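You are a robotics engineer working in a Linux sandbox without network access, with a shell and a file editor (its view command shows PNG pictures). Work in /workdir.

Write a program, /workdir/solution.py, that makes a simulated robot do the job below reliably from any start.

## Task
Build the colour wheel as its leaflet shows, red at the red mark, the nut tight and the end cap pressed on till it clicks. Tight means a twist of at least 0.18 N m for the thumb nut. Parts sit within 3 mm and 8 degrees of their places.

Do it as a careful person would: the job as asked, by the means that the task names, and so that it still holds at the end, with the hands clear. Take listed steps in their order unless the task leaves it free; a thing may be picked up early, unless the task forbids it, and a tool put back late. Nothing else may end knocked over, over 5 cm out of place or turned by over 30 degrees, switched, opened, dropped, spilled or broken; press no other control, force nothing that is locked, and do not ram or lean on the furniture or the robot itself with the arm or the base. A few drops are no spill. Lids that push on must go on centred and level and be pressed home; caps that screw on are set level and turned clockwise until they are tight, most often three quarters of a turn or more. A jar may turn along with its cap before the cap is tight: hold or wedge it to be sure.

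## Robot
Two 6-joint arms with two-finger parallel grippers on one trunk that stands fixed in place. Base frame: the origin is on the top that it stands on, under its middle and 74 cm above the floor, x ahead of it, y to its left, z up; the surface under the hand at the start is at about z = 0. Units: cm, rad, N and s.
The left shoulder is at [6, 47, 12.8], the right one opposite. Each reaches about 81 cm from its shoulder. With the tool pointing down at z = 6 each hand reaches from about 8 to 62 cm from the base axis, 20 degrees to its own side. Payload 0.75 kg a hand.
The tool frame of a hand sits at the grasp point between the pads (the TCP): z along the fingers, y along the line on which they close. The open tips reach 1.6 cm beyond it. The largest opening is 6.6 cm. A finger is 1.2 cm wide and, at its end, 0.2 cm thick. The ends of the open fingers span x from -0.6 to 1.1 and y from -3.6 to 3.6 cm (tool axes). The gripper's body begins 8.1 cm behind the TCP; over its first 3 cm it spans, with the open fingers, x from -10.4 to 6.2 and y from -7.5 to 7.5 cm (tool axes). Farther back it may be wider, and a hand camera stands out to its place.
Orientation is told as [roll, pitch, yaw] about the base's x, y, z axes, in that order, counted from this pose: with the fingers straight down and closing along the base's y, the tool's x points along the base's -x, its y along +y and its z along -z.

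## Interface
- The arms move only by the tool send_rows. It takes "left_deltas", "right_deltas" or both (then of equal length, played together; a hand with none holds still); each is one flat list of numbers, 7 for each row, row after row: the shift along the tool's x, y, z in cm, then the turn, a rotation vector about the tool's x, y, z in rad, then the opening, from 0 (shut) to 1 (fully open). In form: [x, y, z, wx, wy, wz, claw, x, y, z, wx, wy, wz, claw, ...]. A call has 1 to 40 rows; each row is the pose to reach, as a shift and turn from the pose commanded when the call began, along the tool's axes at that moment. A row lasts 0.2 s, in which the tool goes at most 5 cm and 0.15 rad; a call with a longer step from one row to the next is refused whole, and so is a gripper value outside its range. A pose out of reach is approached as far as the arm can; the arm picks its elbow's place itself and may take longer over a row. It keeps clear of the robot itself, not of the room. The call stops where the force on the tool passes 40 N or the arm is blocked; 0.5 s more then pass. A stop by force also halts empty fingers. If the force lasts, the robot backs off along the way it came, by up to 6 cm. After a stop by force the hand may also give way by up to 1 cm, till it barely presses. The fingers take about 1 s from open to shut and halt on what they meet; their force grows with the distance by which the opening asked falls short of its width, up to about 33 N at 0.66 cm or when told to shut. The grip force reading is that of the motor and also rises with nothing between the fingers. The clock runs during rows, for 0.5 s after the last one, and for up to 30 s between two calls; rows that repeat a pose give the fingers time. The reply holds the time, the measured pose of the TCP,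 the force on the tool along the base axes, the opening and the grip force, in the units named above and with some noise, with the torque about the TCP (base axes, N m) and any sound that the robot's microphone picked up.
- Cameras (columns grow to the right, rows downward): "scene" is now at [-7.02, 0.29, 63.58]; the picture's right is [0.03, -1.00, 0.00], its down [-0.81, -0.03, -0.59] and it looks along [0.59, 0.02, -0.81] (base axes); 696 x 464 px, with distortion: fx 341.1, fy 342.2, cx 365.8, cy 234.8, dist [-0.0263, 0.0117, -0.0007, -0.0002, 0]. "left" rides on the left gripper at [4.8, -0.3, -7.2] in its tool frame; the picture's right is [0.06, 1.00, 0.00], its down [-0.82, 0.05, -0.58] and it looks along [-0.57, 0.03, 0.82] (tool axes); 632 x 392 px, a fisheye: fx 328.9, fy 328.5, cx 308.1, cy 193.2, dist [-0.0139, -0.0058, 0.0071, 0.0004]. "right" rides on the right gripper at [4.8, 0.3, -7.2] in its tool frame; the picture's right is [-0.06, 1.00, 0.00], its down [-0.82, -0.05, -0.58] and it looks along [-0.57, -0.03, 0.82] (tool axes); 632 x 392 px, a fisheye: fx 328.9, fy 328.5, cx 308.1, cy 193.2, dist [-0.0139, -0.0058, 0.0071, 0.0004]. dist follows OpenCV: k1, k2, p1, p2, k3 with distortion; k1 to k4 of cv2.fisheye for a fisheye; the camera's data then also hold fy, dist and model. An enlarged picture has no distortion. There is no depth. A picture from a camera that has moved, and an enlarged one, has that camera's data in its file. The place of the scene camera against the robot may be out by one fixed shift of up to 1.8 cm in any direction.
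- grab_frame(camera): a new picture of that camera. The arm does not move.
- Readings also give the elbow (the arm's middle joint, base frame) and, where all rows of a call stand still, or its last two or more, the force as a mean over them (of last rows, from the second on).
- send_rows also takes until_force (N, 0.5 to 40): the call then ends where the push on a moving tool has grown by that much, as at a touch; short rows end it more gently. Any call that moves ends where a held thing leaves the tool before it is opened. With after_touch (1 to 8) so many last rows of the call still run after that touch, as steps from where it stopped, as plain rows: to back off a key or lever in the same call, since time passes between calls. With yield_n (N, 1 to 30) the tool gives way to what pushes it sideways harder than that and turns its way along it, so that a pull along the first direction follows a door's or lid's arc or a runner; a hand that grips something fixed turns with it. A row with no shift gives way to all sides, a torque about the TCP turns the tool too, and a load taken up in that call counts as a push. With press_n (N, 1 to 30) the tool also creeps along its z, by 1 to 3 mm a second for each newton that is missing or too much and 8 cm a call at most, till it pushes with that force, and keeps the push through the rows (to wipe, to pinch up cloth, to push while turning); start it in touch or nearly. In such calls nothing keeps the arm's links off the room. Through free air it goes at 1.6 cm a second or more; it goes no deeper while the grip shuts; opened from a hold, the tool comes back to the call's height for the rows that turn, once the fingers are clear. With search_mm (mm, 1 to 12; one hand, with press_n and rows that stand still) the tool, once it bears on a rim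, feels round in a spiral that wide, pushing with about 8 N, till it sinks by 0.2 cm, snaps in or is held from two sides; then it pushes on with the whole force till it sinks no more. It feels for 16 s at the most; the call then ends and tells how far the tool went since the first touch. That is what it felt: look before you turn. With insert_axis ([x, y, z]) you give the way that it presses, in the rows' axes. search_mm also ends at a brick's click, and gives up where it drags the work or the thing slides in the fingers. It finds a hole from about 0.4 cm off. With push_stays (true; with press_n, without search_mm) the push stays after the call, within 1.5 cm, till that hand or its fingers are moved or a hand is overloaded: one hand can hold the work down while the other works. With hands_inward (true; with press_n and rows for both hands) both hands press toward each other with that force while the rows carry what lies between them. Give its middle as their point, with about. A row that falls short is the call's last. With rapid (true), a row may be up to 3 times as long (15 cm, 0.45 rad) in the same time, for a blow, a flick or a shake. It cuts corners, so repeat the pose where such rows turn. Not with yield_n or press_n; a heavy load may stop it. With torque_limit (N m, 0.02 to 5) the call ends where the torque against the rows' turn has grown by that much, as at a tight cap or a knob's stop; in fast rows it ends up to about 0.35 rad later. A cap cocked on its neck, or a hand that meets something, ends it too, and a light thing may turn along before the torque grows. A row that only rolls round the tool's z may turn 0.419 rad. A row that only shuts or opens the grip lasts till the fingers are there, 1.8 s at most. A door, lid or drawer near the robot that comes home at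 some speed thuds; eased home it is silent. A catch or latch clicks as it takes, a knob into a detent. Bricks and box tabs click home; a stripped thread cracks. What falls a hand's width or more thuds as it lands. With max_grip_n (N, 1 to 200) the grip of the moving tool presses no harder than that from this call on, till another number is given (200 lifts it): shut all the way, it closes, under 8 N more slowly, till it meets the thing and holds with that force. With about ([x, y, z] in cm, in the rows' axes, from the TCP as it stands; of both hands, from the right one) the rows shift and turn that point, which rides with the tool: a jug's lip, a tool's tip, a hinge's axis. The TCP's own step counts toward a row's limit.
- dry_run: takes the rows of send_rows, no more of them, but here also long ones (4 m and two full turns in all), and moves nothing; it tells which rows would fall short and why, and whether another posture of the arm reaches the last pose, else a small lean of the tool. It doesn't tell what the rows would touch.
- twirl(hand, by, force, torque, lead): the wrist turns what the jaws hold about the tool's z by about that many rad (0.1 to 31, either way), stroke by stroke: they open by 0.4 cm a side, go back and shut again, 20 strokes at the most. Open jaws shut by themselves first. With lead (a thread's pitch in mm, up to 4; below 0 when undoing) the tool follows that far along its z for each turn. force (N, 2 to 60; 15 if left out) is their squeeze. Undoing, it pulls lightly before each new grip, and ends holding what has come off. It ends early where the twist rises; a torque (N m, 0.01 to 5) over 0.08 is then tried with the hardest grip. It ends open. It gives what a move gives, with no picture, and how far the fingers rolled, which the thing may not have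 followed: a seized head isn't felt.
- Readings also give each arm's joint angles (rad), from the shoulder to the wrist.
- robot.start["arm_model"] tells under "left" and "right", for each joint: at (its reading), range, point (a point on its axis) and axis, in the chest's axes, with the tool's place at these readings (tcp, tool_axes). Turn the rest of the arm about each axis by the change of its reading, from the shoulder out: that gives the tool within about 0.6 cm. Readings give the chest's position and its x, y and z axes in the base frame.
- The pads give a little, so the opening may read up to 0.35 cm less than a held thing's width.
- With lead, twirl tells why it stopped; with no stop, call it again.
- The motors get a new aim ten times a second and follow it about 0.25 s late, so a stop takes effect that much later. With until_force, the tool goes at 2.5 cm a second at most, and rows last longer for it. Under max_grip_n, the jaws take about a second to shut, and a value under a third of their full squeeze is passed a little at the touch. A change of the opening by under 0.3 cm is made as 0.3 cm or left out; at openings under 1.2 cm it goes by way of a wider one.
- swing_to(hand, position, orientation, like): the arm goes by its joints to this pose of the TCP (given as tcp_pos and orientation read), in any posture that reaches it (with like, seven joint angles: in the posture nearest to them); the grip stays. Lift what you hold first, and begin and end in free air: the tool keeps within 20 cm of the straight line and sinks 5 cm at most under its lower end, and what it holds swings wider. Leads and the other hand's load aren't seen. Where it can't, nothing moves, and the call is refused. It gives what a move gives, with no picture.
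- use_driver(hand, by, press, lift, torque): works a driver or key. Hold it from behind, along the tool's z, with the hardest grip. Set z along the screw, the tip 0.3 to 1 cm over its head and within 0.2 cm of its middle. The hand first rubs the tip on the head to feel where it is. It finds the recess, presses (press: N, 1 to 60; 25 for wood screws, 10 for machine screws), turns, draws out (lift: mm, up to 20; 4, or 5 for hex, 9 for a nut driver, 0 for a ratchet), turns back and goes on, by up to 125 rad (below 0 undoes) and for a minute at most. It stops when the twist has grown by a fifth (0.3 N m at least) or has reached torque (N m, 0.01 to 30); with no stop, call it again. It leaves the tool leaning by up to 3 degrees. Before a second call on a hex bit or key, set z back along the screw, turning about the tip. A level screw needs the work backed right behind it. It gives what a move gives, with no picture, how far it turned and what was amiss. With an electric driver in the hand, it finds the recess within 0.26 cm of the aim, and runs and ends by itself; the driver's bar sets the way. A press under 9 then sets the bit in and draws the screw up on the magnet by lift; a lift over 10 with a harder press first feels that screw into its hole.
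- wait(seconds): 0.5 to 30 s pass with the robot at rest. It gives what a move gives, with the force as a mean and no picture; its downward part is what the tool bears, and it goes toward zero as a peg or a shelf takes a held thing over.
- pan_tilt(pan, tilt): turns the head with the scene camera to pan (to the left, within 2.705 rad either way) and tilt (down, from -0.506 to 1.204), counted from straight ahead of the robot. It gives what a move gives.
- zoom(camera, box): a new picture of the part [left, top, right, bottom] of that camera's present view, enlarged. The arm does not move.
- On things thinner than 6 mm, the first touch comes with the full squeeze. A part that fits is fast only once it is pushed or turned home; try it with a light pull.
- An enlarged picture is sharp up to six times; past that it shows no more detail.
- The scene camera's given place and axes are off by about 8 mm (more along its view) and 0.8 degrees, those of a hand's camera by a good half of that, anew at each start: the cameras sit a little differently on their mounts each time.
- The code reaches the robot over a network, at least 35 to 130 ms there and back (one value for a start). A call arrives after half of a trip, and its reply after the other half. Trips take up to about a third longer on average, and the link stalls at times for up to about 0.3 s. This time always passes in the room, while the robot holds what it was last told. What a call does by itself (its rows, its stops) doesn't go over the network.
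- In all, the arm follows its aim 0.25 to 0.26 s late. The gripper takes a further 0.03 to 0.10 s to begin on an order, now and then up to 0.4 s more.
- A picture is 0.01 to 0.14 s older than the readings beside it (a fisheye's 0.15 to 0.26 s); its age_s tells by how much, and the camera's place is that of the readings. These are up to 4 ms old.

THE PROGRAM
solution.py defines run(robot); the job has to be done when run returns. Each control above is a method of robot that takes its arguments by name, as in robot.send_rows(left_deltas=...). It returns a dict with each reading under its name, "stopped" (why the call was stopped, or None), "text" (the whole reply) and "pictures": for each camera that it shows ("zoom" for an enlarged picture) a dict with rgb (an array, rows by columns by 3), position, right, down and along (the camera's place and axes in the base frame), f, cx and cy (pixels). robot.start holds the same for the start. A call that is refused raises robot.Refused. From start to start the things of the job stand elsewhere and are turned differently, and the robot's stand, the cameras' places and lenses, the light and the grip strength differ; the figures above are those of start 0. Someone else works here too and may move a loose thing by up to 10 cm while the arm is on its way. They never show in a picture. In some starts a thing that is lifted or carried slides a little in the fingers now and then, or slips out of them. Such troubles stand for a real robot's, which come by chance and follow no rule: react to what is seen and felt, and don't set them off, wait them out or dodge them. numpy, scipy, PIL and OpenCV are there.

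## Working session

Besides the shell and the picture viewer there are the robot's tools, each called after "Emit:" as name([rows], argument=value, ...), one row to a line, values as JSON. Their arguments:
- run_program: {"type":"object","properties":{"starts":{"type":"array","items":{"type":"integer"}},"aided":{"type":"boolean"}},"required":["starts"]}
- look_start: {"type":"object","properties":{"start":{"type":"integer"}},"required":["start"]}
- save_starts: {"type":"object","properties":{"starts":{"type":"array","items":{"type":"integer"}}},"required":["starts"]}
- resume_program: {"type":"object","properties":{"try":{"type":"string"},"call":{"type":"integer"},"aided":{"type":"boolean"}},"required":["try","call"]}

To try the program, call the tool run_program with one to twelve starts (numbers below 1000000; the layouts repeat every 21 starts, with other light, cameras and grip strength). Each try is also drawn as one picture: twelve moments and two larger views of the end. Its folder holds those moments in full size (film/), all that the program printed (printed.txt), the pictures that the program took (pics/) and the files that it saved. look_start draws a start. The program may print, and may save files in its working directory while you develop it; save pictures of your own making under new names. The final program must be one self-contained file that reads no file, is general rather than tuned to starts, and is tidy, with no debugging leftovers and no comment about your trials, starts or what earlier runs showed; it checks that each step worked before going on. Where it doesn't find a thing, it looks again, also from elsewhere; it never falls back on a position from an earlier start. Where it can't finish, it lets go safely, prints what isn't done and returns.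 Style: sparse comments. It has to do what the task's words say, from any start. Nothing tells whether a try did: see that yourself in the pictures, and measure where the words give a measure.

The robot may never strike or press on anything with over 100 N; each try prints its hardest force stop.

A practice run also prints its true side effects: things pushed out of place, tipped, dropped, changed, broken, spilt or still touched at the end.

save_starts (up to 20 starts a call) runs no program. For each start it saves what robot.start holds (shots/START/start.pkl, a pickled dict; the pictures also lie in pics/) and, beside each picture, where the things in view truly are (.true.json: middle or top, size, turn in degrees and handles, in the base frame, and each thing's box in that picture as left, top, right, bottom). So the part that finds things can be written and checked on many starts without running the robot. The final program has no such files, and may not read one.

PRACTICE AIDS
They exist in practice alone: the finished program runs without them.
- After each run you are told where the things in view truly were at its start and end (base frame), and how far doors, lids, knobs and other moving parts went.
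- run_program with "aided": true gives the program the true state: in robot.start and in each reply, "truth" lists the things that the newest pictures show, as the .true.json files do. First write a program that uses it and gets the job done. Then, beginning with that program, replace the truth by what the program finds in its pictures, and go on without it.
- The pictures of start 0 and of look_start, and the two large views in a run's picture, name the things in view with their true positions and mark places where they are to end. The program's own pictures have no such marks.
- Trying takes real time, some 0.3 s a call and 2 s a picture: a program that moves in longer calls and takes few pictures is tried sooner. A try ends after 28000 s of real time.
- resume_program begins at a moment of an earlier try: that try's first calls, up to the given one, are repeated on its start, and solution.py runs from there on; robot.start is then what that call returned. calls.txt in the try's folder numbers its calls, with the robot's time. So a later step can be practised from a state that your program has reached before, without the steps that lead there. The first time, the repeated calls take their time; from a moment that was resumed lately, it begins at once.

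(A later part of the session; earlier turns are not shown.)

```bash
cd /workdir/dev; cat src/e_arm.py src/g_run.py; cat build.sh dev.py x1.py x2.py r.sh n.sh
```

```text
# ---------------------------------------------------------------- arms

JOINTS = [0, 1, 3, 4, 5, 6]
WAIST, ROLL = 1.31, 2.85
STIFFNESS = np.array([280, 280, 280, 60, 60, 30])
SAG = np.array([0, -0.005, -0.028, 0, 0, 0])


class Arm:
    """One arm, steered by its joints so that their offsets, sag and friction can be allowed for."""

    def __init__(self, robot, side):
        self.robot, self.side = robot, side
        start = robot.start
        model, chest = start["arm_model"][side], frame(start["chest axes"], start["chest position"])
        self.zero, self.range = np.take(model["at"], JOINTS), np.take(model["range"], JOINTS, 0)
        self.points = apply(chest, np.take(model["point"], JOINTS, 0))
        self.axes = np.take(model["axis"], JOINTS, 0) @ chest[:3, :3].T
        self.axes /= norm(self.axes, axis=1, keepdims=True)
        self.twists = np.zeros((6, 4, 4))
        self.twists[:, :3, :3] = np.cross(np.eye(3), self.axes[:, None])
        self.twists[:, :3, 3] = np.cross(self.points, self.axes)
        self.tool_at_zero = chest @ frame(model["tool_axes"], model["tcp"])
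        self.shoulder, elbow, wrist = self.points[[1, 2, 4]]
        self.wrist, self.mirror = apply(inv(self.tool_at_zero), wrist), -np.sign(self.shoulder[1])
        self.stretch = norm(elbow - self.shoulder) + norm(wrist - elbow)
        self.q, self.slack, self.claw, self.snapped = self.zero, np.zeros(6), 1.0, False
        self.read(start)
        self.stated_mount = inv(self.forward(self.q)) @ View(start["pictures"][side]).stated
        self.base, self.offsets, self.mount = np.eye(4), np.zeros(6), self.stated_mount
        self.white, self.setbacks = None, []

    def chain(self, q):
        turn = (q - self.zero)[:, None, None]
        links = np.eye(4) + np.sin(turn) * self.twists + (1 - np.cos(turn)) * (self.twists @ self.twists)
        return np.array(list(itertools.accumulate(links, np.matmul)))

    def forward(self, q):
        return self.chain(q)[-1] @ self.tool_at_zero

    def jacobian(self, q):
        chain = self.chain(q)
        T = chain[-1] @ self.tool_at_zero
        axes = (chain[:, :3, :3] @ self.axes[..., None])[..., 0]
        points = (chain[:, :3, :3] @ self.points[..., None])[..., 0] + chain[:, :3, 3]
        return T, np.c_[np.cross(axes, T[:3, 3] - points), axes].T

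    def inverse(self, goal, q):
        for _ in range(20):
            T, J = self.jacobian(q)
            error = np.r_[goal[:3, 3] - T[:3, 3], cv2.Rodrigues(goal[:3, :3] @ T[:3, :3].T)[0].ravel()]
            step = np.linalg.solve(J, error)
            q = q + step / max(1, 2 * abs(step).max())
            if abs(step).max() < 1e-4:
                break
        return q

    def tool_at(self, q):
        return self.base @ self.forward(q + self.offsets)

    @property
    def tool(self):
        return self.tool_at(self.q)

    def posture(self, T):
        """For poses of the tool: spare reach, the waist's turn toward the trunk, wrist pitch and wrist roll."""
        T = inv(self.base) @ T
        wrist = T[..., :3, :3] @ self.wrist + T[..., :3, 3] - self.shoulder
        distance, heading = norm(wrist, axis=-1), np.arctan2(wrist[..., 1], wrist[..., 0])
        rise = np.arcsin(wrist[..., 2] / distance) - np.arccos(np.minimum(distance / self.stretch, 1))
        forearm, y, z = polar(np.cos(rise), heading, np.sin(rise)), T[..., :3, 1], T[..., :3, 2]
        hinge = np.cross(forearm, z)
        roll = self.mirror * np.arctan2((np.cross(hinge, y) * z).sum(-1), (hinge * y).sum(-1)) - self.offsets[5]
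        return self.stretch - distance, self.mirror * heading, np.arccos((forearm * z).sum(-1)), roll

    def strain(self, T):
        """How near the arm is to its limits, and to poses where it has failed; infinite beyond its limits."""
        spare, waist, pitch, roll = self.posture(T)
        rooms = np.array([(spare - 0.6) / 5, (WAIST - waist) * 10, (self.range[4, 1] - 0.08 - pitch) * 10,
                          (self.range[5, 1] - 0.08 - abs(roll)) * 3])
        strain = np.where((rooms > 0).all(0), (1 / (0.18 + abs(rooms))).sum(0), np.inf)
        return strain + sum(weight * np.maximum(0, 1 - apart(T, failed) / 2) for failed, weight in self.setbacks)

    def berth(self, T, width):
        """For poses of the tool: how far the hand is from where the robot would halt it before its own mount."""
        points = np.vstack([PALM, *(finger_hull(side, width)[[0, 4, 8, 11, 23]].reshape(-1, 3) for side in (-1, 1))])
        points = apply(inv(self.base) @ T, points) - self.shoulder * (1, 1, 0)
        return norm(points - np.clip(points, (-10, -2.9, -10), (4.6, 2.9, 6.2)), axis=-1).min(-1) - 7.15

    def joints(self, T):
        """The joint readings at which the tool truly is at T, or None if it can't get there."""
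        spare, waist, pitch, roll = self.posture(T)
        if spare < 0.25 or waist > WAIST + 0.025:
            return None
        q = self.inverse(inv(self.base) @ T, np.array([waist, 0.2, 1.3, 0, pitch, roll])) - self.offsets
        return q if (q > self.range[:, 0] + 0.01).all() and (q < self.range[:, 1] - 0.01).all() else None

    def need(self, T):
        q = self.joints(T)
        if q is None:
            raise Trouble(f"the {self.side} hand can't reach its goal")
        return q

    def read(self, reply):
        T = pose(*reply[self.side + "_tcp_pos"])
        T[:3, :3] = Rotation.from_euler("xyz", reply[self.side + "_orientation"]).as_matrix()
        self.q = self.inverse(T @ DOWN, np.take(reply[self.side + "_joint angles"], JOINTS))
        self.width, self.squeeze, self.reply = reply[self.side + "_width"], reply[self.side + "_grip_force"], reply
        self.snapped |= any(sound in str(reply.get("heard")) for sound in ("snap", "click"))

    def friction(self, q):
        """How far the command has to lead each joint before it moves."""
        reach = norm(self.forward(q)[:2, 3] - self.shoulder[:2])
        return np.array([3.5, 1.5 + 0.21 * reach, 8, 3, 3, 4]) / 1000

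    def rows(self, path):
        """The rows for a list of joint positions, with the last one and the lead of its command."""
        origin, rows, last, lead = inv(self.forward(self.q + SAG + self.slack)), [], self.q, self.slack
        row = np.zeros(6)
        for q in path:
            turning = abs(q - last) > 3e-4
            lead, last = np.where(turning, self.friction(q) * np.sign(q - last), lead), np.where(turning, q, last)
            turn, row = row[3:], unpose(origin @ self.forward(last + SAG + lead))
            if norm(row[3:] - turn) > PI:
                row[3:] *= 1 - 2 * PI / norm(row[3:])
            rows += [*row, self.claw]
        return {self.side + "_deltas": [float(x) for x in rows]}, last, lead

    def send(self, path, free=True, **options):
        """Plays a list of joint positions. With free, nothing but friction holds the arm back."""
        for begin in range(0, len(path), 40):
            before = self.q
            rows, last, lead = self.rows(path[begin:begin + 40])
            self.read(self.robot.send_rows(**rows, **options))
            if self.reply["stopped"] or "out of reach" in self.reply["text"]:
                self.slack = -SAG
                if "left the tool" in self.reply["text"]:
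                    raise Trouble(f"a part slipped out of the {self.side} hand")
                return False
            self.slack, band = last + lead - self.q, self.friction(self.q)
            if free:
                moved = (abs(self.q - before) > 1.5e-3) & (last != before)
                self.slack = np.where(moved, band * np.sign(lead), np.clip(self.slack, -band, band))
        return True

    def route(self, goals, pace=1.0):
        """Joint positions on the way through some poses."""
        path, last = [], self.q
        for q in map(self.need, goals):
            way = self.jacobian((q + last) / 2)[1] @ (q - last)
            count = int(max(norm(way[:3]) / 2.6, norm(way[3:]) / 0.1, abs(q - last).max() / 0.1) / pace + 1 + 1 / pace)
            share = np.linspace(0, 1, count + 1)[1:, None]
            path += [*(last + (q - last) * (share - 0.04 * np.sin(2 * PI * share))), q]
            last = q
        return path

    def allows(self, *goals):
        """Whether the arm keeps clear of the robot itself on the way through some poses."""
        return "short" not in self.robot.dry_run(**self.rows(self.route(goals, 3)[:40])[0])["text"]

    def swing(self, *goals):
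        if not self.send(self.route(goals)):
            raise Trouble(f"the {self.side} hand was stopped on its way")

    def glide(self, goal, stride=0.5, free=True, **options):
        """Goes to a pose in a straight line."""
        start = self.tool
        way = unpose(inv(start) @ goal)
        count = int(max(norm(way[:3]) / stride, norm(way[3:]) / 0.08)) + 1
        path = [self.need(start @ pose(*way * k / count)) for k in range(1, count + 1)]
        return self.send(path + path[-1:], free, **options)

    def miss(self, goal, point=(0, 0, 0)):
        return apply(goal, point) - apply(self.tool, point)

    def settle(self, goal, across, height, point=(0, 0, 0), tries=5):
        """Brings a point of the tool close to its goal, at last with the wrist, which sticks least."""
        for _ in range(tries):
            miss, turn = self.miss(goal, point), unpose(inv(self.tool) @ goal)[3:]
            note("  miss", miss, np.degrees(turn))
            coarse = abs(miss[2]) > height or norm(turn) > 0.02 or norm(miss[:2]) > 0.3
            if not coarse and norm(miss[:2]) < across:
                return True
            step = self.need(goal) - self.q
            if norm(miss) > 1.5 or norm(turn) > 0.07:
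                self.glide(goal)
                continue
            if coarse:
                step[abs(step) < 1.2e-3] = 0
            else:
                J = np.array([apply(self.tool_at(self.q + e * 1e-4), point) - apply(self.tool, point)
                              for e in np.eye(6)[3:5]]).T / 1e-4
                step = np.r_[0, 0, 0, np.linalg.solve(J[:2], miss[:2]), step[5] * (abs(step[5]) > 4e-3)]
            self.send([self.q + step] * 3)
        return False

    def rise(self, height):
        """Goes straight up, as far as the arm can."""
        goals = [raised(self.tool, z) for z in np.arange(height, 0.2, -0.5)]
        goal = next((T for T in goals if self.joints(T) is not None), self.tool)
        for _ in range(4):
            if self.miss(goal)[2] > 0.6:
                self.glide(goal, 0.8)

    def bear(self, force):
        """Pushes straight down with about that force, without leaning the tool."""
        step = self.jacobian(self.q)[1][2] / 100 / STIFFNESS * -force
        self.send([self.q + step * share for share in (0.25, 0.5, 0.75, 1, 1, 1)], False)

    def ease(self):
        self.bear(0.5)

    def search(self, force, width):
        """Feels for a hole in a spiral; True if the held thing sank into it."""
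        down = -(self.base @ self.forward(self.q + SAG + self.slack))[2, :3]
        if not self.send([self.q] * 2, False, press_n=force, search_mm=width, insert_axis=[float(x) for x in down]):
            return True
        rows = [float(x) for k in range(1, 8) for x in (*0.2 * k * down, 0, 0, 0, self.claw)]
        self.read(self.robot.send_rows(**{self.side + "_deltas": rows}, until_force=1))  # a stop resets the command
        self.slack = -SAG
        return False

    @property
    def rolled(self):
        return self.mirror * self.q[5]

    def roll(self, to, step, **options):
        """Turns the wrist alone, to an angle counted clockwise from its middle. False if it was stopped."""
        whole = np.clip(to, -ROLL, ROLL) - self.rolled
        for by in [whole / 2] * 2 if abs(whole) > 3 else [whole]:
            turns = [*np.linspace(0, by, int(abs(by) / step) + 2)[1:], by, by]
            rows = [x for turn in turns for x in (0, 0, 0, 0, 0, float(turn), self.claw)]
            self.read(self.robot.send_rows(**{self.side + "_deltas": rows}, **options))
            if self.reply["stopped"]:
                self.slack = -SAG
                return False
        return True

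    @property
    def push(self):
        return self.reply[self.side + "_ft_force"][2]

    @property
    def twist(self):
        return self.reply[self.side + "_wrist_torque"][2]

    def jaws(self, width):
        self.claw = float(np.clip(width / FULL_OPEN, 0, 1))
        self.send([self.q] * 2, False)

    def look(self):
        """A picture from the hand's camera, with the fingers masked."""
        time.sleep(0.3)  # the picture is older than the readings
        view = View(self.robot.grab_frame(camera=self.side)["pictures"][self.side])
        view.mount = self.mount @ inv(self.forward(self.q) @ self.stated_mount) @ view.stated
        view.pose, view.white = self.tool @ view.mount, self.white
        view.cover_fingers(inv(view.mount), self.width)
        return view

    def calibrate(self, sightings, fingers=None):
        """Fits the base, the joints' offsets and the camera's mount to sightings of the wheel."""
        def unpack(x):
            return pose(*x[:6]) @ base, x[6:12], pose(*x[12:]) @ self.stated_mount

        def errors(x):
            base, offsets, mount = unpack(x)
            seen = [unpose(base @ self.forward(q + offsets) @ mount @ T) / (0.04, 0.04, 0.05, 0.002, 0.002, 0.002)
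                    for q, T in sightings]
            prior = np.r_[x[3:5] / 0.005, offsets / (0.005, 0.007, 0.007, 0.04, 0.03, 0.03), x[12:15] / 0.6, x[15:] / 0.007]
            if fingers is not None:
                prior = np.r_[prior, (mount[:3, 3] - fingers) / 0.03]
            return np.r_[np.ravel(seen), prior]

        base = pose(*self.base[:3, 3], rz=yaw_of(self.base))
        fit = least_squares(errors, np.zeros(18), loss="soft_l1", f_scale=2, x_scale="jac")
        self.base, self.offsets, self.mount = unpack(fit.x)
        return np.abs(fit.fun[:6 * len(sightings)]).reshape(-1, 6).max(1)
def run(robot):
    builder = Builder(robot)
    try:
        builder.prepare()
        for part in builder.parts:
            builder.assemble(part)
            print(f"Fitted: {part.name}")
        builder.park(builder.active)
    except builder.setback as trouble:
        print(f"Giving up: {trouble}")
        builder.withdraw()
    missing = [part.name for part in builder.parts if part not in builder.placed]
    print("Not done: " + ", ".join(missing) if missing
          else f"Done: the nut held a twist of {builder.twist:.2f} N m and the end cap clicked.")
#!/bin/bash
# usage: build.sh [experiment.py]
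cd /workdir/dev
python - "$@" <<'P'
import glob,sys
s='\n\n'.join(open(f).read().rstrip('\n')+'\n' for f in sorted(glob.glob('src/*.py')))
if len(sys.argv)>1: s+=open('dev.py').read()+open(sys.argv[1]).read()
else: s=''.join(l for l in s.splitlines(True) if not l.lstrip().startswith('note('))
compile(s,'s','exec'); open('../solution.py','w').write(s)
P


# ---- dev only
import pickle, time, traceback, os
np.set_printoptions(suppress=True, precision=2, linewidth=200)
LOG = []
NOTES = open("notes.txt", "w")
def note(*a):
    a = [np.r_[x[:3], np.degrees(x[3:])] if isinstance(x, np.ndarray) and x.shape == (6,) and a[0] != "calib" else round(float(x), 2) if isinstance(x, (float, np.floating)) else x for x in a]
    print(f"#{CALL0 + len(LOG)}", *a, file=NOTES, flush=True)
CALL0 = 0
class Rec:
    def __init__(s, r): s.r = r; s.start = r.start; s.Refused = r.Refused
    def __getattr__(s, n):
        def f(**k):
            r = getattr(s.r, n)(**k)
            LOG.append((n, k, {a: b for a, b in r.items() if a != "pictures"}))
            if r.get("stopped"): note("STOP", r["stopped"])
            for l in r["text"].splitlines():
                if not l.startswith(("t:", "left", "right", "chest", "head", "every row", "stopped in")) and n not in ("zoom", "grab_frame"): note("TEXT", l)
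            return r
        return f
VIEWS = []
def _wrap(name):
    old = getattr(View, name)
    def f(self, *a, **k):
        r = old(self, *a, **k)
        VIEWS.append((getattr(self, "call", -1), name, r, [x for x in a if isinstance(x, np.ndarray)], next((n for n, s in SHAPES.items() if s is a[0]), None)))
        return r
    setattr(View, name, f)
SHAPES = {n: globals()[n] for n in "COLOUR_BLOCK SHADE_BLOCK HUB POINTER COLLAR NUT CAP".split()}
_wrap("fit_shape"); _wrap("fit_wheel")
_init = View.__init__
def _vi(self, p): _init(self, p); self.call = CALL0 + len(LOG)
View.__init__ = _vi
POSES = {}
def _keep(cls, name):
    old = getattr(cls, name)
    def f(self, *a, **k):
        v = old(self, *a, **k)
        POSES[v.call] = {n: getattr(v, n, None) for n in ("pose", "mount", "white")}; POSES[v.call]["width"] = getattr(self, "width", None)
        return v
    setattr(cls, name, f)
_keep(Arm, "look"); _keep(Builder, "close_up"); _keep(Builder, "overview")
def state(b):
    return dict(call=CALL0 + len(LOG), b={k: v for k, v in b.__dict__.items() if k not in ("robot", "arms", "parts", "placed", "table", "active", "lens", "held", "grip", "setback")},
                lens={k: v for k, v in b.lens.__dict__.items() if k not in ("image", "levels")},
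                arms=[{k: v for k, v in a.__dict__.items() if k != "robot"} for a in b.arms], lies=[p.lies for p in b.parts],
                placed=[b.parts.index(p) for p in b.placed], active=b.arms.index(b.active) if b.active else None)
STATES = {}
def check(b, tag):
    STATES[tag] = pickle.loads(pickle.dumps(state(b))); note("CHECKPOINT", tag)
def restore(robot, run, tag):
    global CALL0
    d = pickle.load(open(f"/workdir/runs/{run}/log.pkl", "rb")); s = d["states"][tag]; CALL0 = s["call"]
    b = Builder.__new__(Builder); b.__dict__.update(s["b"]); b.robot = robot; b.arms = []; b.setback = (Trouble, robot.Refused, np.linalg.LinAlgError)
    for x in s["arms"]:
        a = Arm.__new__(Arm); a.__dict__.update(x); a.setbacks = []; a.snapped = False; a.robot = robot; b.arms.append(a)
    b.parts = leaflet(); b.held = b.grip = b.aim = None; b.wheel_lost = False
    for p, l in zip(b.parts, s["lies"]): p.lies = l
    b.placed = [b.parts[i] for i in s["placed"]]; b.active = None if s["active"] is None else b.arms[s["active"]]
    b.table = Table.__new__(Table); b.table.__dict__.update(d["table"]); b.table.robot = [(FOOT, b.arms[0].base)] + [(h, b.arms[0].base @ pose(*a.shoulder[:2])) for a in b.arms for h in (MOUNT, SHOULDER)]; b.lens = View.__new__(View); b.lens.__dict__.update(s["lens"])
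    return b
def dump(b):
    pickle.dump(dict(log=LOG, views=VIEWS, poses=POSES, states=STATES, table={k: v for k, v in b.table.__dict__.items() if k != "robot"} if b and b.table else None, call0=CALL0), open("log.pkl", "wb"))
def run(robot):
    b = Builder(Rec(robot))
    try:
        b.prepare()
        check(b, "ready")
        for i in range(17):
            b.assemble(b.parts[i]); check(b, i)
        b.park(b.active)
    except Exception:
        traceback.print_exc(file=NOTES)
    dump(b); NOTES.flush()
def run(robot):
    b = restore(Rec(robot), "028_start8", "tipped")
    try:
        for p in b.parts: p.upset = p.lies is None
        b.survey([p for p in b.parts[8:] if p.lies is None], b.whole_table())
        for i in (12, 14):
            b.attempt(b.parts[i]); check(b, i)
        b.park(b.active); b.whole_table()
    except Exception:
        traceback.print_exc(file=NOTES)
    dump(b); NOTES.flush()
#!/bin/bash
for d in "$@"; do echo "== $d"; grep -E "TROUBLE|STOP|refused|tight|pressed|heard|Error|None [0-9.-]+$" $d/notes.txt | grep -v -E "it sank|torque grew" | cut -c1-170; echo "searches: $(grep -c 'first touch' $d/notes.txt)"; done
#!/bin/bash
awk -v a=$2 -v b=$3 '{n=substr($1,2)+0; if (n>=a && n<=b) print}' ../runs/$1/notes.txt | grep -v -E "stops so far|hardest press|${4:-zzzz}" | cut -c1-210
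```

```bash
cd /workdir/dev; sed -n 1,400p src/f_build.py
```

```text
# ---------------------------------------------------------------- the job

RELAY, CRUISE, THREAD, TWIST = 7, 3.3, 6.2, 0.18
OVER_POST = POST_TOP + TIP + 1
NUT_GRIP, NUT_BEAR = 2.0, 6


class Builder:
    def __init__(self, robot):
        self.robot, self.setback = robot, (Trouble, robot.Refused, np.linalg.LinAlgError)
        self.arms = [Arm(robot, side) for side in ("right", "left")]
        self.parts, self.placed = leaflet(), []
        self.wheel, self.wheel_lost = np.eye(4), False
        self.lens = self.base = self.white = self.table = None
        self.active = self.held = self.grip = self.hold = self.aim = self.twist = None

    # -------- looking

    def overview(self):
        view = View(self.robot.grab_frame(camera="scene")["pictures"]["scene"])
        self.lens = view
        if self.base is not None:
            view.pose, view.white = self.base @ view.stated, self.white
        return view

    def close_up(self, centre, half):
        """An enlarged scene picture of a patch of the table."""
        corners = [(centre[0] + sx * half[0], centre[1] + sy * half[1], BOARD) for sx in (-1, 1) for sy in (-1, 1)]
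        uv = np.clip(self.lens.project(apply(inv(self.base @ self.lens.stated), corners)), 0, self.lens.size - 1)
        view = View(self.robot.zoom(camera="scene", box=[int(x) for x in (*uv.min(0), *uv.max(0))])["pictures"]["zoom"])
        view.pose, view.white = self.base @ view.stated, self.white
        return view

    def set_frame(self):
        """Finds the bare wheel and ties the working frame to it. Returns a picture of the table."""
        self.base, self.wheel = None, np.eye(4)
        for pan, tilt in ((0, 1.08), (0.3, 1.0), (-0.3, 1.0)):
            self.robot.pan_tilt(pan=pan, tilt=tilt)
            view = self.overview()
            T, share = find_wheel(view, inv(view.stated) @ pose(33, 0, -TABLE), 15)
            if share > 0.5:
                break
        else:
            raise Trouble("the wheel's base was not found")
        self.base = inv(view.stated @ T)
        near = self.close_up((0, 0), (13, 13))
        T, _, _ = near.fit_wheel(inv(near.pose), [], (1, 1, 1, 0.05, 0.05, 0.05), (8, 4, 3, 2))
        self.base, self.white = inv(near.stated @ T), bare_face(near, T)
        view.pose, view.white = self.base @ view.stated, self.white
        for arm in self.arms:
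            arm.base = self.base
        return view

    def follow_wheel(self):
        """Looks for the wheel from the head. True if it has been moved."""
        view = self.overview()
        T, share = find_wheel(view, inv(view.pose) @ self.wheel, 13, self.fitted())
        note("follow", unpose(view.pose @ T), share)
        if share < 0.4:
            raise Trouble("the wheel's base was not found")
        found = pose(*(view.pose @ T)[:2, 3], rz=yaw_of(view.pose @ T))
        moved, self.wheel_lost = apart(found, self.wheel, 2) > 0.7, False
        if moved:
            self.wheel = found
        return moved

    def find(self, views, part, enough, guess=None):
        blocks = [(shape, self.wheel @ seat) for shape, seat in self.fitted() if shape.spin > PI]
        self.table.surface = self.table.heights([(WHEEL, self.wheel), *blocks], 0, self.table.floor)
        fit, T = locate(views, part, self.table, guess)
        note("found", part.name, fit, None if T is None else unpose(T))
        return T if fit > enough else None

    def survey(self, parts, views):
        """Looks for parts on the table, where nothing else is known to be."""
        def mask(shape, T):
            for view, *_ in views:
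                view.cover(shape, inv(view.pose) @ T, HIDDEN, margin=2)

        for shape, T in self.things():
            mask(shape, T)
        for part in parts:
            for T in part.missed:
                if sum(apart(T, other, 2) < 3 for other in part.missed) > 1:
                    mask(part.shape, T)
            part.lies = self.find(views, part, 0.35)
            if part.lies is not None:
                mask(part.shape, part.lies)

    def whole_table(self):
        return [(self.close_up((x, y), (18, 21)), (x, y), (14, 17), BOARD) for x in (-18, 9) for y in (-31, 2, 35)]

    def calibrate(self, arm):
        """Looks at the wheel from several sides to learn how the arm and its camera really sit."""
        x, y, _ = apply(arm.base, arm.shoulder)
        sightings, fingers = [], []
        for side, distance, height, turn, lean, roll in ((0, 11, 15, 0, 0, 0), (-0.7, 9, 12, -1.3, 0.1, 0.2),
                                                         (0.7, 9, 12, 1.3, 0.1, -0.2), (0, 7, 12, 0, 0.25, 0),
                                                         (0, 19, 7, 0, 0.05, 0), (0, 12, 11, 0, -0.25, 0)):
            toward = pose(rz=np.arctan2(y, x))
            goal = toward @ pose(*polar(distance, side, height), rz=turn + PI) @ pose(rx=roll, ry=-lean) @ DOWN
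            while arm.posture(goal)[0] < 1:
                goal[:3, 3] += 0.5 * toward[:3, 0]
            arm.swing(goal)
            view = arm.look()
            if sightings:
                T, share, _ = view.fit_wheel(inv(view.pose), [], (1, 1, 1, 0.05, 0.05, 0.05), (40, 20, 10, 5, 3, 2))
            if not sightings or share < 0.6:
                T, share = find_wheel(view, inv(view.pose), 7)
            if share < 0.5:
                continue
            if not sightings:
                arm.base, arm.white = inv(view.pose @ T) @ arm.base, bare_face(view, T)
            sightings.append((arm.q, inv(arm.mount) @ view.mount @ T))
            errors = arm.calibrate(sightings)
            if len(sightings) > 3:
                rows = finger_edges(arm.width)
                T, share, _ = view.fit(inv(view.mount), lambda T: (rows, 0 * view.levels),
                                       (0.15, 0.15, 0.15, 1e-4, 1e-4, 1e-4), (14, 7, 4, 2), faint=0.1)
                if share > 0.7:
                    fingers.append(inv(T)[:3, 3])
        if len(sightings) < 4:
            raise Trouble(f"the {arm.side} hand's camera did not find the wheel")
        errors = arm.calibrate(sightings, np.median(fingers, 0) if fingers else None)
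        note("calib", arm.side, errors, unpose(inv(arm.base)), np.degrees(arm.offsets), unpose(arm.mount @ inv(arm.stated_mount)), len(fingers))

    def sight_wheel(self, view, *new):
        guess = inv(view.pose) @ self.wheel
        for spread, spans in ((0.2, (10, 5, 3, 2)), (1.0, (45, 22, 11, 5, 3, 2))):
            sigma = (spread, spread, 0.15, 0.004, 0.004, spread / 10)
            T, share, count = view.fit_wheel(guess, self.fitted(*new), sigma, spans)
            note("wheel", unpose(view.pose @ T), share, count)
            if share > 0.5 and count > 40:
                self.wheel = view.pose @ T
                return
        self.wheel_lost = True
        raise Trouble("the wheel's base is not where it was")

    def sight_on_wheel(self, view, part):
        """The pose of a part if a picture shows it at its seat or on the post, else None."""
        shape, wheel, levels = part.shape, inv(view.pose) @ self.wheel, np.zeros_like(view.levels)
        for other in sorted(self.placed, key=lambda other: other.top):
            if other is not part and other.top >= part.top:
                view.cover(other.shape, wheel @ other.seat, 1 + 10 * (other.top - part.top), levels)
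        if shape is not CAP:
            view.cover(disc(POST_RADIUS, POST_TOP, foot=part.top), wheel, 100, levels, margin=2)
        view.levels = np.maximum(view.levels, levels)
        guesses, sigma = [part.seat], (0.15, 0.15, 0.2, 0.03, 0.03, 0.08)
        if shape in (NUT, CAP):
            guesses, sigma = [part.seat, raised(part.seat, 0.6)], (0.3 if shape is NUT else 0.1,) * 2 + (0.3, 0.02, 0.02, 0.02)
        elif shape is POINTER:
            guesses = [part.seat @ pose(rz=turn) for turn in sorted(np.arange(-7, 8) * 0.21, key=abs)]
        best = 0.4, None
        for guess in guesses:
            T, share, _ = view.fit_shape(shape, wheel @ guess, sigma, (24, 12, 6, 3, 2))
            note("on wheel", part.name, unpose(inv(wheel @ part.seat) @ T), share, colour_match(view, part, T))
            best = max(best, (share * colour_match(view, part, T) ** 0.5, view.pose @ T), key=first)
            if best[0] > 0.75:
                break
        return best[1]

    def on_post(self, T):
        x, y, z = (inv(self.wheel) @ T)[:3, 3]
        return np.hypot(x, y) < 0.8 and z < POST_TOP - 0.2

    def arrived(self, part):
        """Whether a part was last seen at its seat or, if it needs more than setting down, on the post."""
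        if part.lies is None or part.shape in (NUT, CAP):
            return part.lies is not None and self.on_post(part.lies)
        seat = self.wheel @ part.seat
        off = unpose(inv(seat) @ nearest_turn(part.shape, part.lies, seat))
        return norm(off[:2]) < 0.3 and abs(off[2]) < 0.55 and norm(off[3:]) < 0.11

    # -------- getting about

    def fitted(self, *new):
        return [(part.shape, part.seat) for part in (*self.placed, *new)]

    def things(self, without=None):
        things = [(WHEEL, self.wheel), (POST, self.wheel)] + [(shape, self.wheel @ seat) for shape, seat in self.fitted()]
        things += self.table.robot
        return things + [(part.shape, part.lies) for part in self.parts if part.lies is not None and part is not without]

    def obstacles(self, without, margins=(0.25, 1.0)):
        return [self.table.heights(self.things(without), margin) for margin in margins]

    def park(self, arm):
        goal = arm.base @ pose(28, arm.shoulder[1], 24) @ DOWN
        if self.active is arm:
            self.travel(arm, goal)
        else:
            arm.swing(goal)

    def use(self, arm):
        if self.active not in (None, arm):
            self.park(self.active)
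        self.active = arm

    def go_over(self, place, z):
        """Brings the handier arm upright over a place, with open jaws."""
        grip, heights = grips(NUT)[0], self.obstacles(None)
        place = pose(*place[:2], z - grip.tool[2, 3])[None]
        ways = [(*self.effort(arm, grip, place, 0.5, heights), arm) for arm in self.arms]
        _, turned, arm = min(ways, key=lambda way: way[0][0] - 0.5 * (way[2] is self.active))
        self.use(arm)
        arm.claw, self.aim = 1.0, turned[0] @ grip.tool
        self.travel(arm, self.aim)
        return arm

    def waypoints(self, arm, goal):
        """Joint positions: the present one, the goal's, and others over them and round the wheel."""
        start, middle = arm.tool, arm.tool_at((arm.q + arm.need(goal)) / 2)
        stops = []
        for end, rise, pull in itertools.product((start, goal), (0, 1.5, 3, 5, 8, 11), (0, 4)):
            inward = apply(arm.base, arm.shoulder)[:2] - end[:2, 3]
            stops += [pose(*inward * pull / norm(inward), rise) @ end] * (rise + pull > 0)
        for T, (radius, z), angle in itertools.product((middle, goal), ((8, 8), (14, 7.5)), np.arange(8) * PI / 4):
            stops.append(frame(T[:3, :3].T, apply(self.wheel, polar(radius, angle, z))))
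        return [arm.q, arm.need(goal)] + [q for q in map(arm.joints, stops) if q is not None]

    def travel(self, arm, goal):
        """Takes the hand, with what it holds, to a goal by a short way that leaves room."""
        points = [BODY] + [finger_hull(side, width)[::2].reshape(-1, 3)
                           for side in (-1, 1) for width in (arm.width, arm.width if self.held else FULL_OPEN)]
        if self.held:
            points += [apply(self.hold, share * self.held.shape.solid[::2]) for share in (0.5, 1)]
        points, joints = np.vstack(points), self.waypoints(arm, goal)
        margins = (0, 0.5, 1, 1.5, 2)
        maps = list(zip(margins, self.obstacles(self.held, margins)))
        stops = np.array([arm.tool_at(q) for q in joints])

        def room(poses):
            cloud = apply(poses, points)
            return np.max([np.minimum(margin, self.table.clearance(heights, cloud)) for margin, heights in maps], 0)

        def risk(a, b):
            count = int(1.5 * apart(stops[a], stops[b])) + 2
            poses = np.array([arm.tool_at(q) for q in np.linspace(joints[a], joints[b], count)])
            away = apart(poses[:, None], stops[:2], 2)
            lack = np.minimum((at_ends + 0.3 * away).min(1), 2) - room(poses)
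            low = np.minimum(CRUISE - apply(poses, points)[..., 2].min(1), away.min(1) - 1.5)
            return 40 * max(lack.max() - 0.2, 0) ** 2 + 20 * max(lack.max() - 0.2, 0) + 5 * max(low.max(), 0)

        at_ends, checked = room(stops[:2]), {}
        cost = apart(stops[:, None], stops) + 2
        for _ in range(8):
            while True:
                before, way = dijkstra(cost, indices=0, return_predecessors=True)[1], [1]
                while way[0]:
                    way.insert(0, before[way[0]])
                legs = list(zip(way, way[1:]))
                if all(leg in checked for leg in legs):
                    break
                for leg in set(legs) - set(checked):
                    checked[leg] = risk(*leg)
                    cost[leg] += checked[leg]
            note("way", [int(i) for i in way], [round(checked[leg]) for leg in legs], len(checked))
            if max(checked[leg] for leg in legs) > 110:
                break
            if arm.allows(*stops[way[1:]]):
                return arm.swing(*stops[way[1:]])
            cost[way[:-1], way[1:]] += 25
        raise Trouble(f"the {arm.side} hand has no free way")

    # -------- planning

    def effort(self, arm, grip, places, rise, heights, fingers=True, rest=np.eye(4)):
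        """How awkward it is to hold a shape at each of some places and to lift it, and its best turn there."""
        turned = places[:, None] @ grip.turns
        T = turned @ rest @ grip.tool
        cost = (arm.strain(T) + arm.strain(raised(T, rise))) / 2
        T = T[cost < np.inf]
        room, berth = self.table.clearance(heights[1], apply(T, BODY)), arm.berth(T, grip.opening)
        extra = np.where((room > 0.3) & (berth > -0.8), 2 / (0.2 + abs(room)) + 3 * np.maximum(0, 2 - berth) ** 2, np.inf)
        if fingers:
            tips = np.vstack([finger_hull(side, grip.opening)[:12:2].reshape(-1, 3) for side in (-1, 1)])
            extra += 20 * np.maximum(0, -self.table.clearance(heights[0], apply(T, tips)))
        cost[cost < np.inf] += extra
        return cost.min(1), turned[np.arange(len(places)), cost.argmin(1)]

    def plans(self, part):
        """Ways to go on with a part, the easiest first: to its seat, to a free spot, or with a push."""
        shape, heights = part.shape, self.obstacles(part)
        over = shape.height + 1 if shape.spin > PI else POST_TOP + 1 - part.seat[2, 3]
        ways = list(itertools.product(self.arms, grips(shape)))
        puts = {way: self.effort(*way, (self.wheel @ part.seat)[None], over, heights, False)
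                for way in ways if not way[1].rough}
        puts = {way: (put + way[1].unfit, target) for way, (put, target) in puts.items()}
        takes = {way: self.effort(*way, part.lies[None], 4, heights) for way in puts}
        found = [(way[1].cost + takes[way][0][0] + put[0], *way, takes[way][1][0], inv(self.wheel) @ target[0], self.fit)
                 for way, (put, target) in puts.items()]
        if min(plan[0] for plan in found) > 14:
            takes = {way: self.effort(*way, part.lies[None], 4, heights) for way in ways}
            easiest = sorted(ways, key=lambda way: way[1].cost + takes[way][0][0])[:10]
            spots = self.spots(shape, heights[1])
            stops = {way: self.effort(*way, spots, 4, heights) for way in {*easiest, *puts}}
            onward = np.min([way[1].cost + stops[way][0] + put for way, (put, _) in puts.items()], 0)
            onward = RELAY + np.minimum(onward, RELAY + np.min(
                [way[1].cost + stops[way][0] + (stops[way][0] + onward).min() for way in puts], 0))
            for way in easiest:
                total = way[1].cost + takes[way][0][0] + stops[way][0] + onward
                found.append((total.min(), *way, takes[way][1][0], stops[way][1][total.argmin()], self.set_down))
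            if min(plan[0] for plan in found) > onward.min() + 14 and not self.on_post(part.lies):
                found += [(cost + onward.min() + RELAY, *rest) for cost, *rest in self.shoves(part, ways, heights)]
        return sorted((plan for plan in found if plan[0] < np.inf), key=first)

    def plans_to_right(self, part):
        """Ways to take a part that has tipped over and to put it down upright, the easiest first."""
        shape, heights, found = part.shape, self.obstacles(part), []
        places = np.array([part.lies, part.lies @ shape.reversed])
        takes = {way: self.effort(*way, places, 4, heights) for way in itertools.product(self.arms, rightings(shape))}
        for arm, grip in sorted(takes, key=lambda way: way[1].cost + takes[way][0].min())[:16]:
            take, sources = takes[arm, grip]
            put, spot = self.free_spot(arm, grip, shape, heights, part.lies)
            found.append((grip.cost + take.min() + put, arm, grip, sources[take.argmin()], spot, self.set_down))
        return sorted((plan for plan in found if plan[0] < np.inf), key=first)

    def free_spot(self, arm, grip, shape, heights, near):
        """How awkward it is to put down a shape, and the best spot for it."""
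        costs, spots = self.effort(arm, grip, self.spots(shape, heights[1]), 4, heights, rest=grip.rest)
        costs += 0.1 * norm((spots - near)[:, :2, 3], axis=1)
        return next(((costs[i], spots[i]) for i in costs.argsort()[:20]
                     if arm.joints(spots[i] @ grip.rest @ grip.tool) is not None), (np.inf, near))

    def shoves(self, part, ways, heights):
        """Plans that shove a part to where it is easier to take, allowing for a turn that is not foreseen."""
        shape, lies = part.shape, part.lies
        results = np.array([[lies @ pushes[0].result @ pose(rz=a) for a in (0, -0.25, 0.25)] for pushes in strokes(shape)])
        later = np.min([way[1].cost + self.effort(*way, results.reshape(-1, 4, 4), 4, heights)[0] for way in ways], 0)
        later, results = np.minimum(later, 45).reshape(-1, 3).mean(1), results[:, 0]
        later += 0.7 * (norm((results - self.wheel)[:, :2, 3], axis=1) - norm((lies - self.wheel)[:2, 3]))
        later += 20 * np.maximum(0, -0.3 - self.table.clearance(heights[0], apply(results, shape.outline)))
        for arm, (pushes, result, onward) in itertools.product(self.arms, zip(strokes(shape), results, later)):
            tools = np.array([push.tool for push in pushes])
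            costs = np.max([self.effort(arm, BARE_HAND, at @ tools, 4, heights)[0] for at in (lies, lies @ pushes[0].shift)], 0)
            costs += [push.cost for push in pushes]
            yield costs.min() + onward, arm, pushes[costs.argmin()], lies, result, None

    def spots(self, shape, heights):
        """Poses in which a shape would lie flat and free."""
        centres = np.array(list(itertools.product(np.arange(-20, 12, 2.0), np.arange(-26, 32, 3.0), [0])))
        under = self.table.at(heights, centres[:, None] + polar(
            np.linspace(0, shape.size - 0.3, 5)[:, None], np.arange(24) * PI / 12).reshape(-1, 3))
        centres[:, 2] = self.table.at(self.table.floor, centres)
        return np.array([pose(*centre, rz=yaw) for centre in centres[(under == centres[:, 2:]).all(1)]
                         for yaw in np.arange(0, max(shape.spin, 0.01), PI / 8)])

    def choose(self, part):
        """The easiest plan that the arm can begin without meeting the robot itself."""
        for _ in range(12):
            plans = self.plans_to_right(part) if tipped(part.lies) else self.plans(part)
            if not plans:
                break
            cost, arm, grip, source, target, then = plans[0]
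            self.use(arm)
            arm.claw, self.aim = 1.0, source @ grip.tool
            if arm.berth(self.aim, FULL_OPEN) < 2:
                arm.jaws(grip.opening)
            if arm.allows(raised(self.aim, 4), self.aim):
                note("plan", part.name, cost, arm.side, unpose(grip.tool @ DOWN), unpose(source), unpose(target), then and then.__name__, arm.berth(self.aim, grip.opening))
                return grip, source, target, then
            note("refused", unpose(grip.tool @ DOWN), arm.side, arm.berth(self.aim, grip.opening))
            arm.setbacks.append((self.aim, 30))
        part.missed.append(part.lies)
        part.lies = None
        raise Trouble(f"no hand can bring the {part.name} to its place")

    # -------- picking up

    def approach(self, part, grip, source):
        """Looks at a part from ever nearer and lowers the fingers beside it. False if the plan has to be made anew."""
        arm, shape = self.active, part.shape
        self.travel(arm, raised(source @ grip.tool, 4))
        view = arm.look()
        foot = BOARD if norm((source - self.wheel)[:2, 3]) > RIM + 2 else source[2, 3]
        part.lies = (self.sight_on_wheel(view, part) if self.on_post(source)
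                     else self.find([(view, source[:2, 3], (3, 3), foot)], part, 0.48, source))
        if part.lies is None:
            part.missed.append(source)
            raise Trouble(f"the {part.name} is not where it was")
        part.lies = nearest_turn(shape, part.lies, source)
        goal = part.lies @ grip.tool
        if self.arrived(part) or apart(source, part.lies) > 3 or any(arm.joints(raised(goal, z)) is None for z in (0, 3)):
            return False
        if arm.berth(goal, arm.width) < 2 and not arm.allows(goal):
            return False
        if not arm.glide(raised(goal, shape.depth + 0.8), 1.0):
            raise Trouble(f"the hand was stopped over the {part.name}")
        view = arm.look()
        sigma = 0.2, 0.2, 0.08, 0.02, 0.02, 0.04
        T, share, _ = view.fit_shape(shape, inv(view.pose) @ part.lies, sigma, (12, 6, 3, 2), part.lies[:3, :3])
        note("close", unpose(view.pose @ T), share, colour_match(view, part, T))
        if share * colour_match(view, part, T) ** 0.5 < 0.35:
            raise Trouble(f"the {part.name} was lost from sight")
        part.lies = nearest_turn(shape, view.pose @ T, source)
        arm.jaws(grip.opening)
        self.reach_down(part, part.lies @ grip.tool)
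        return True

    def reach_down(self, part, goal):
```

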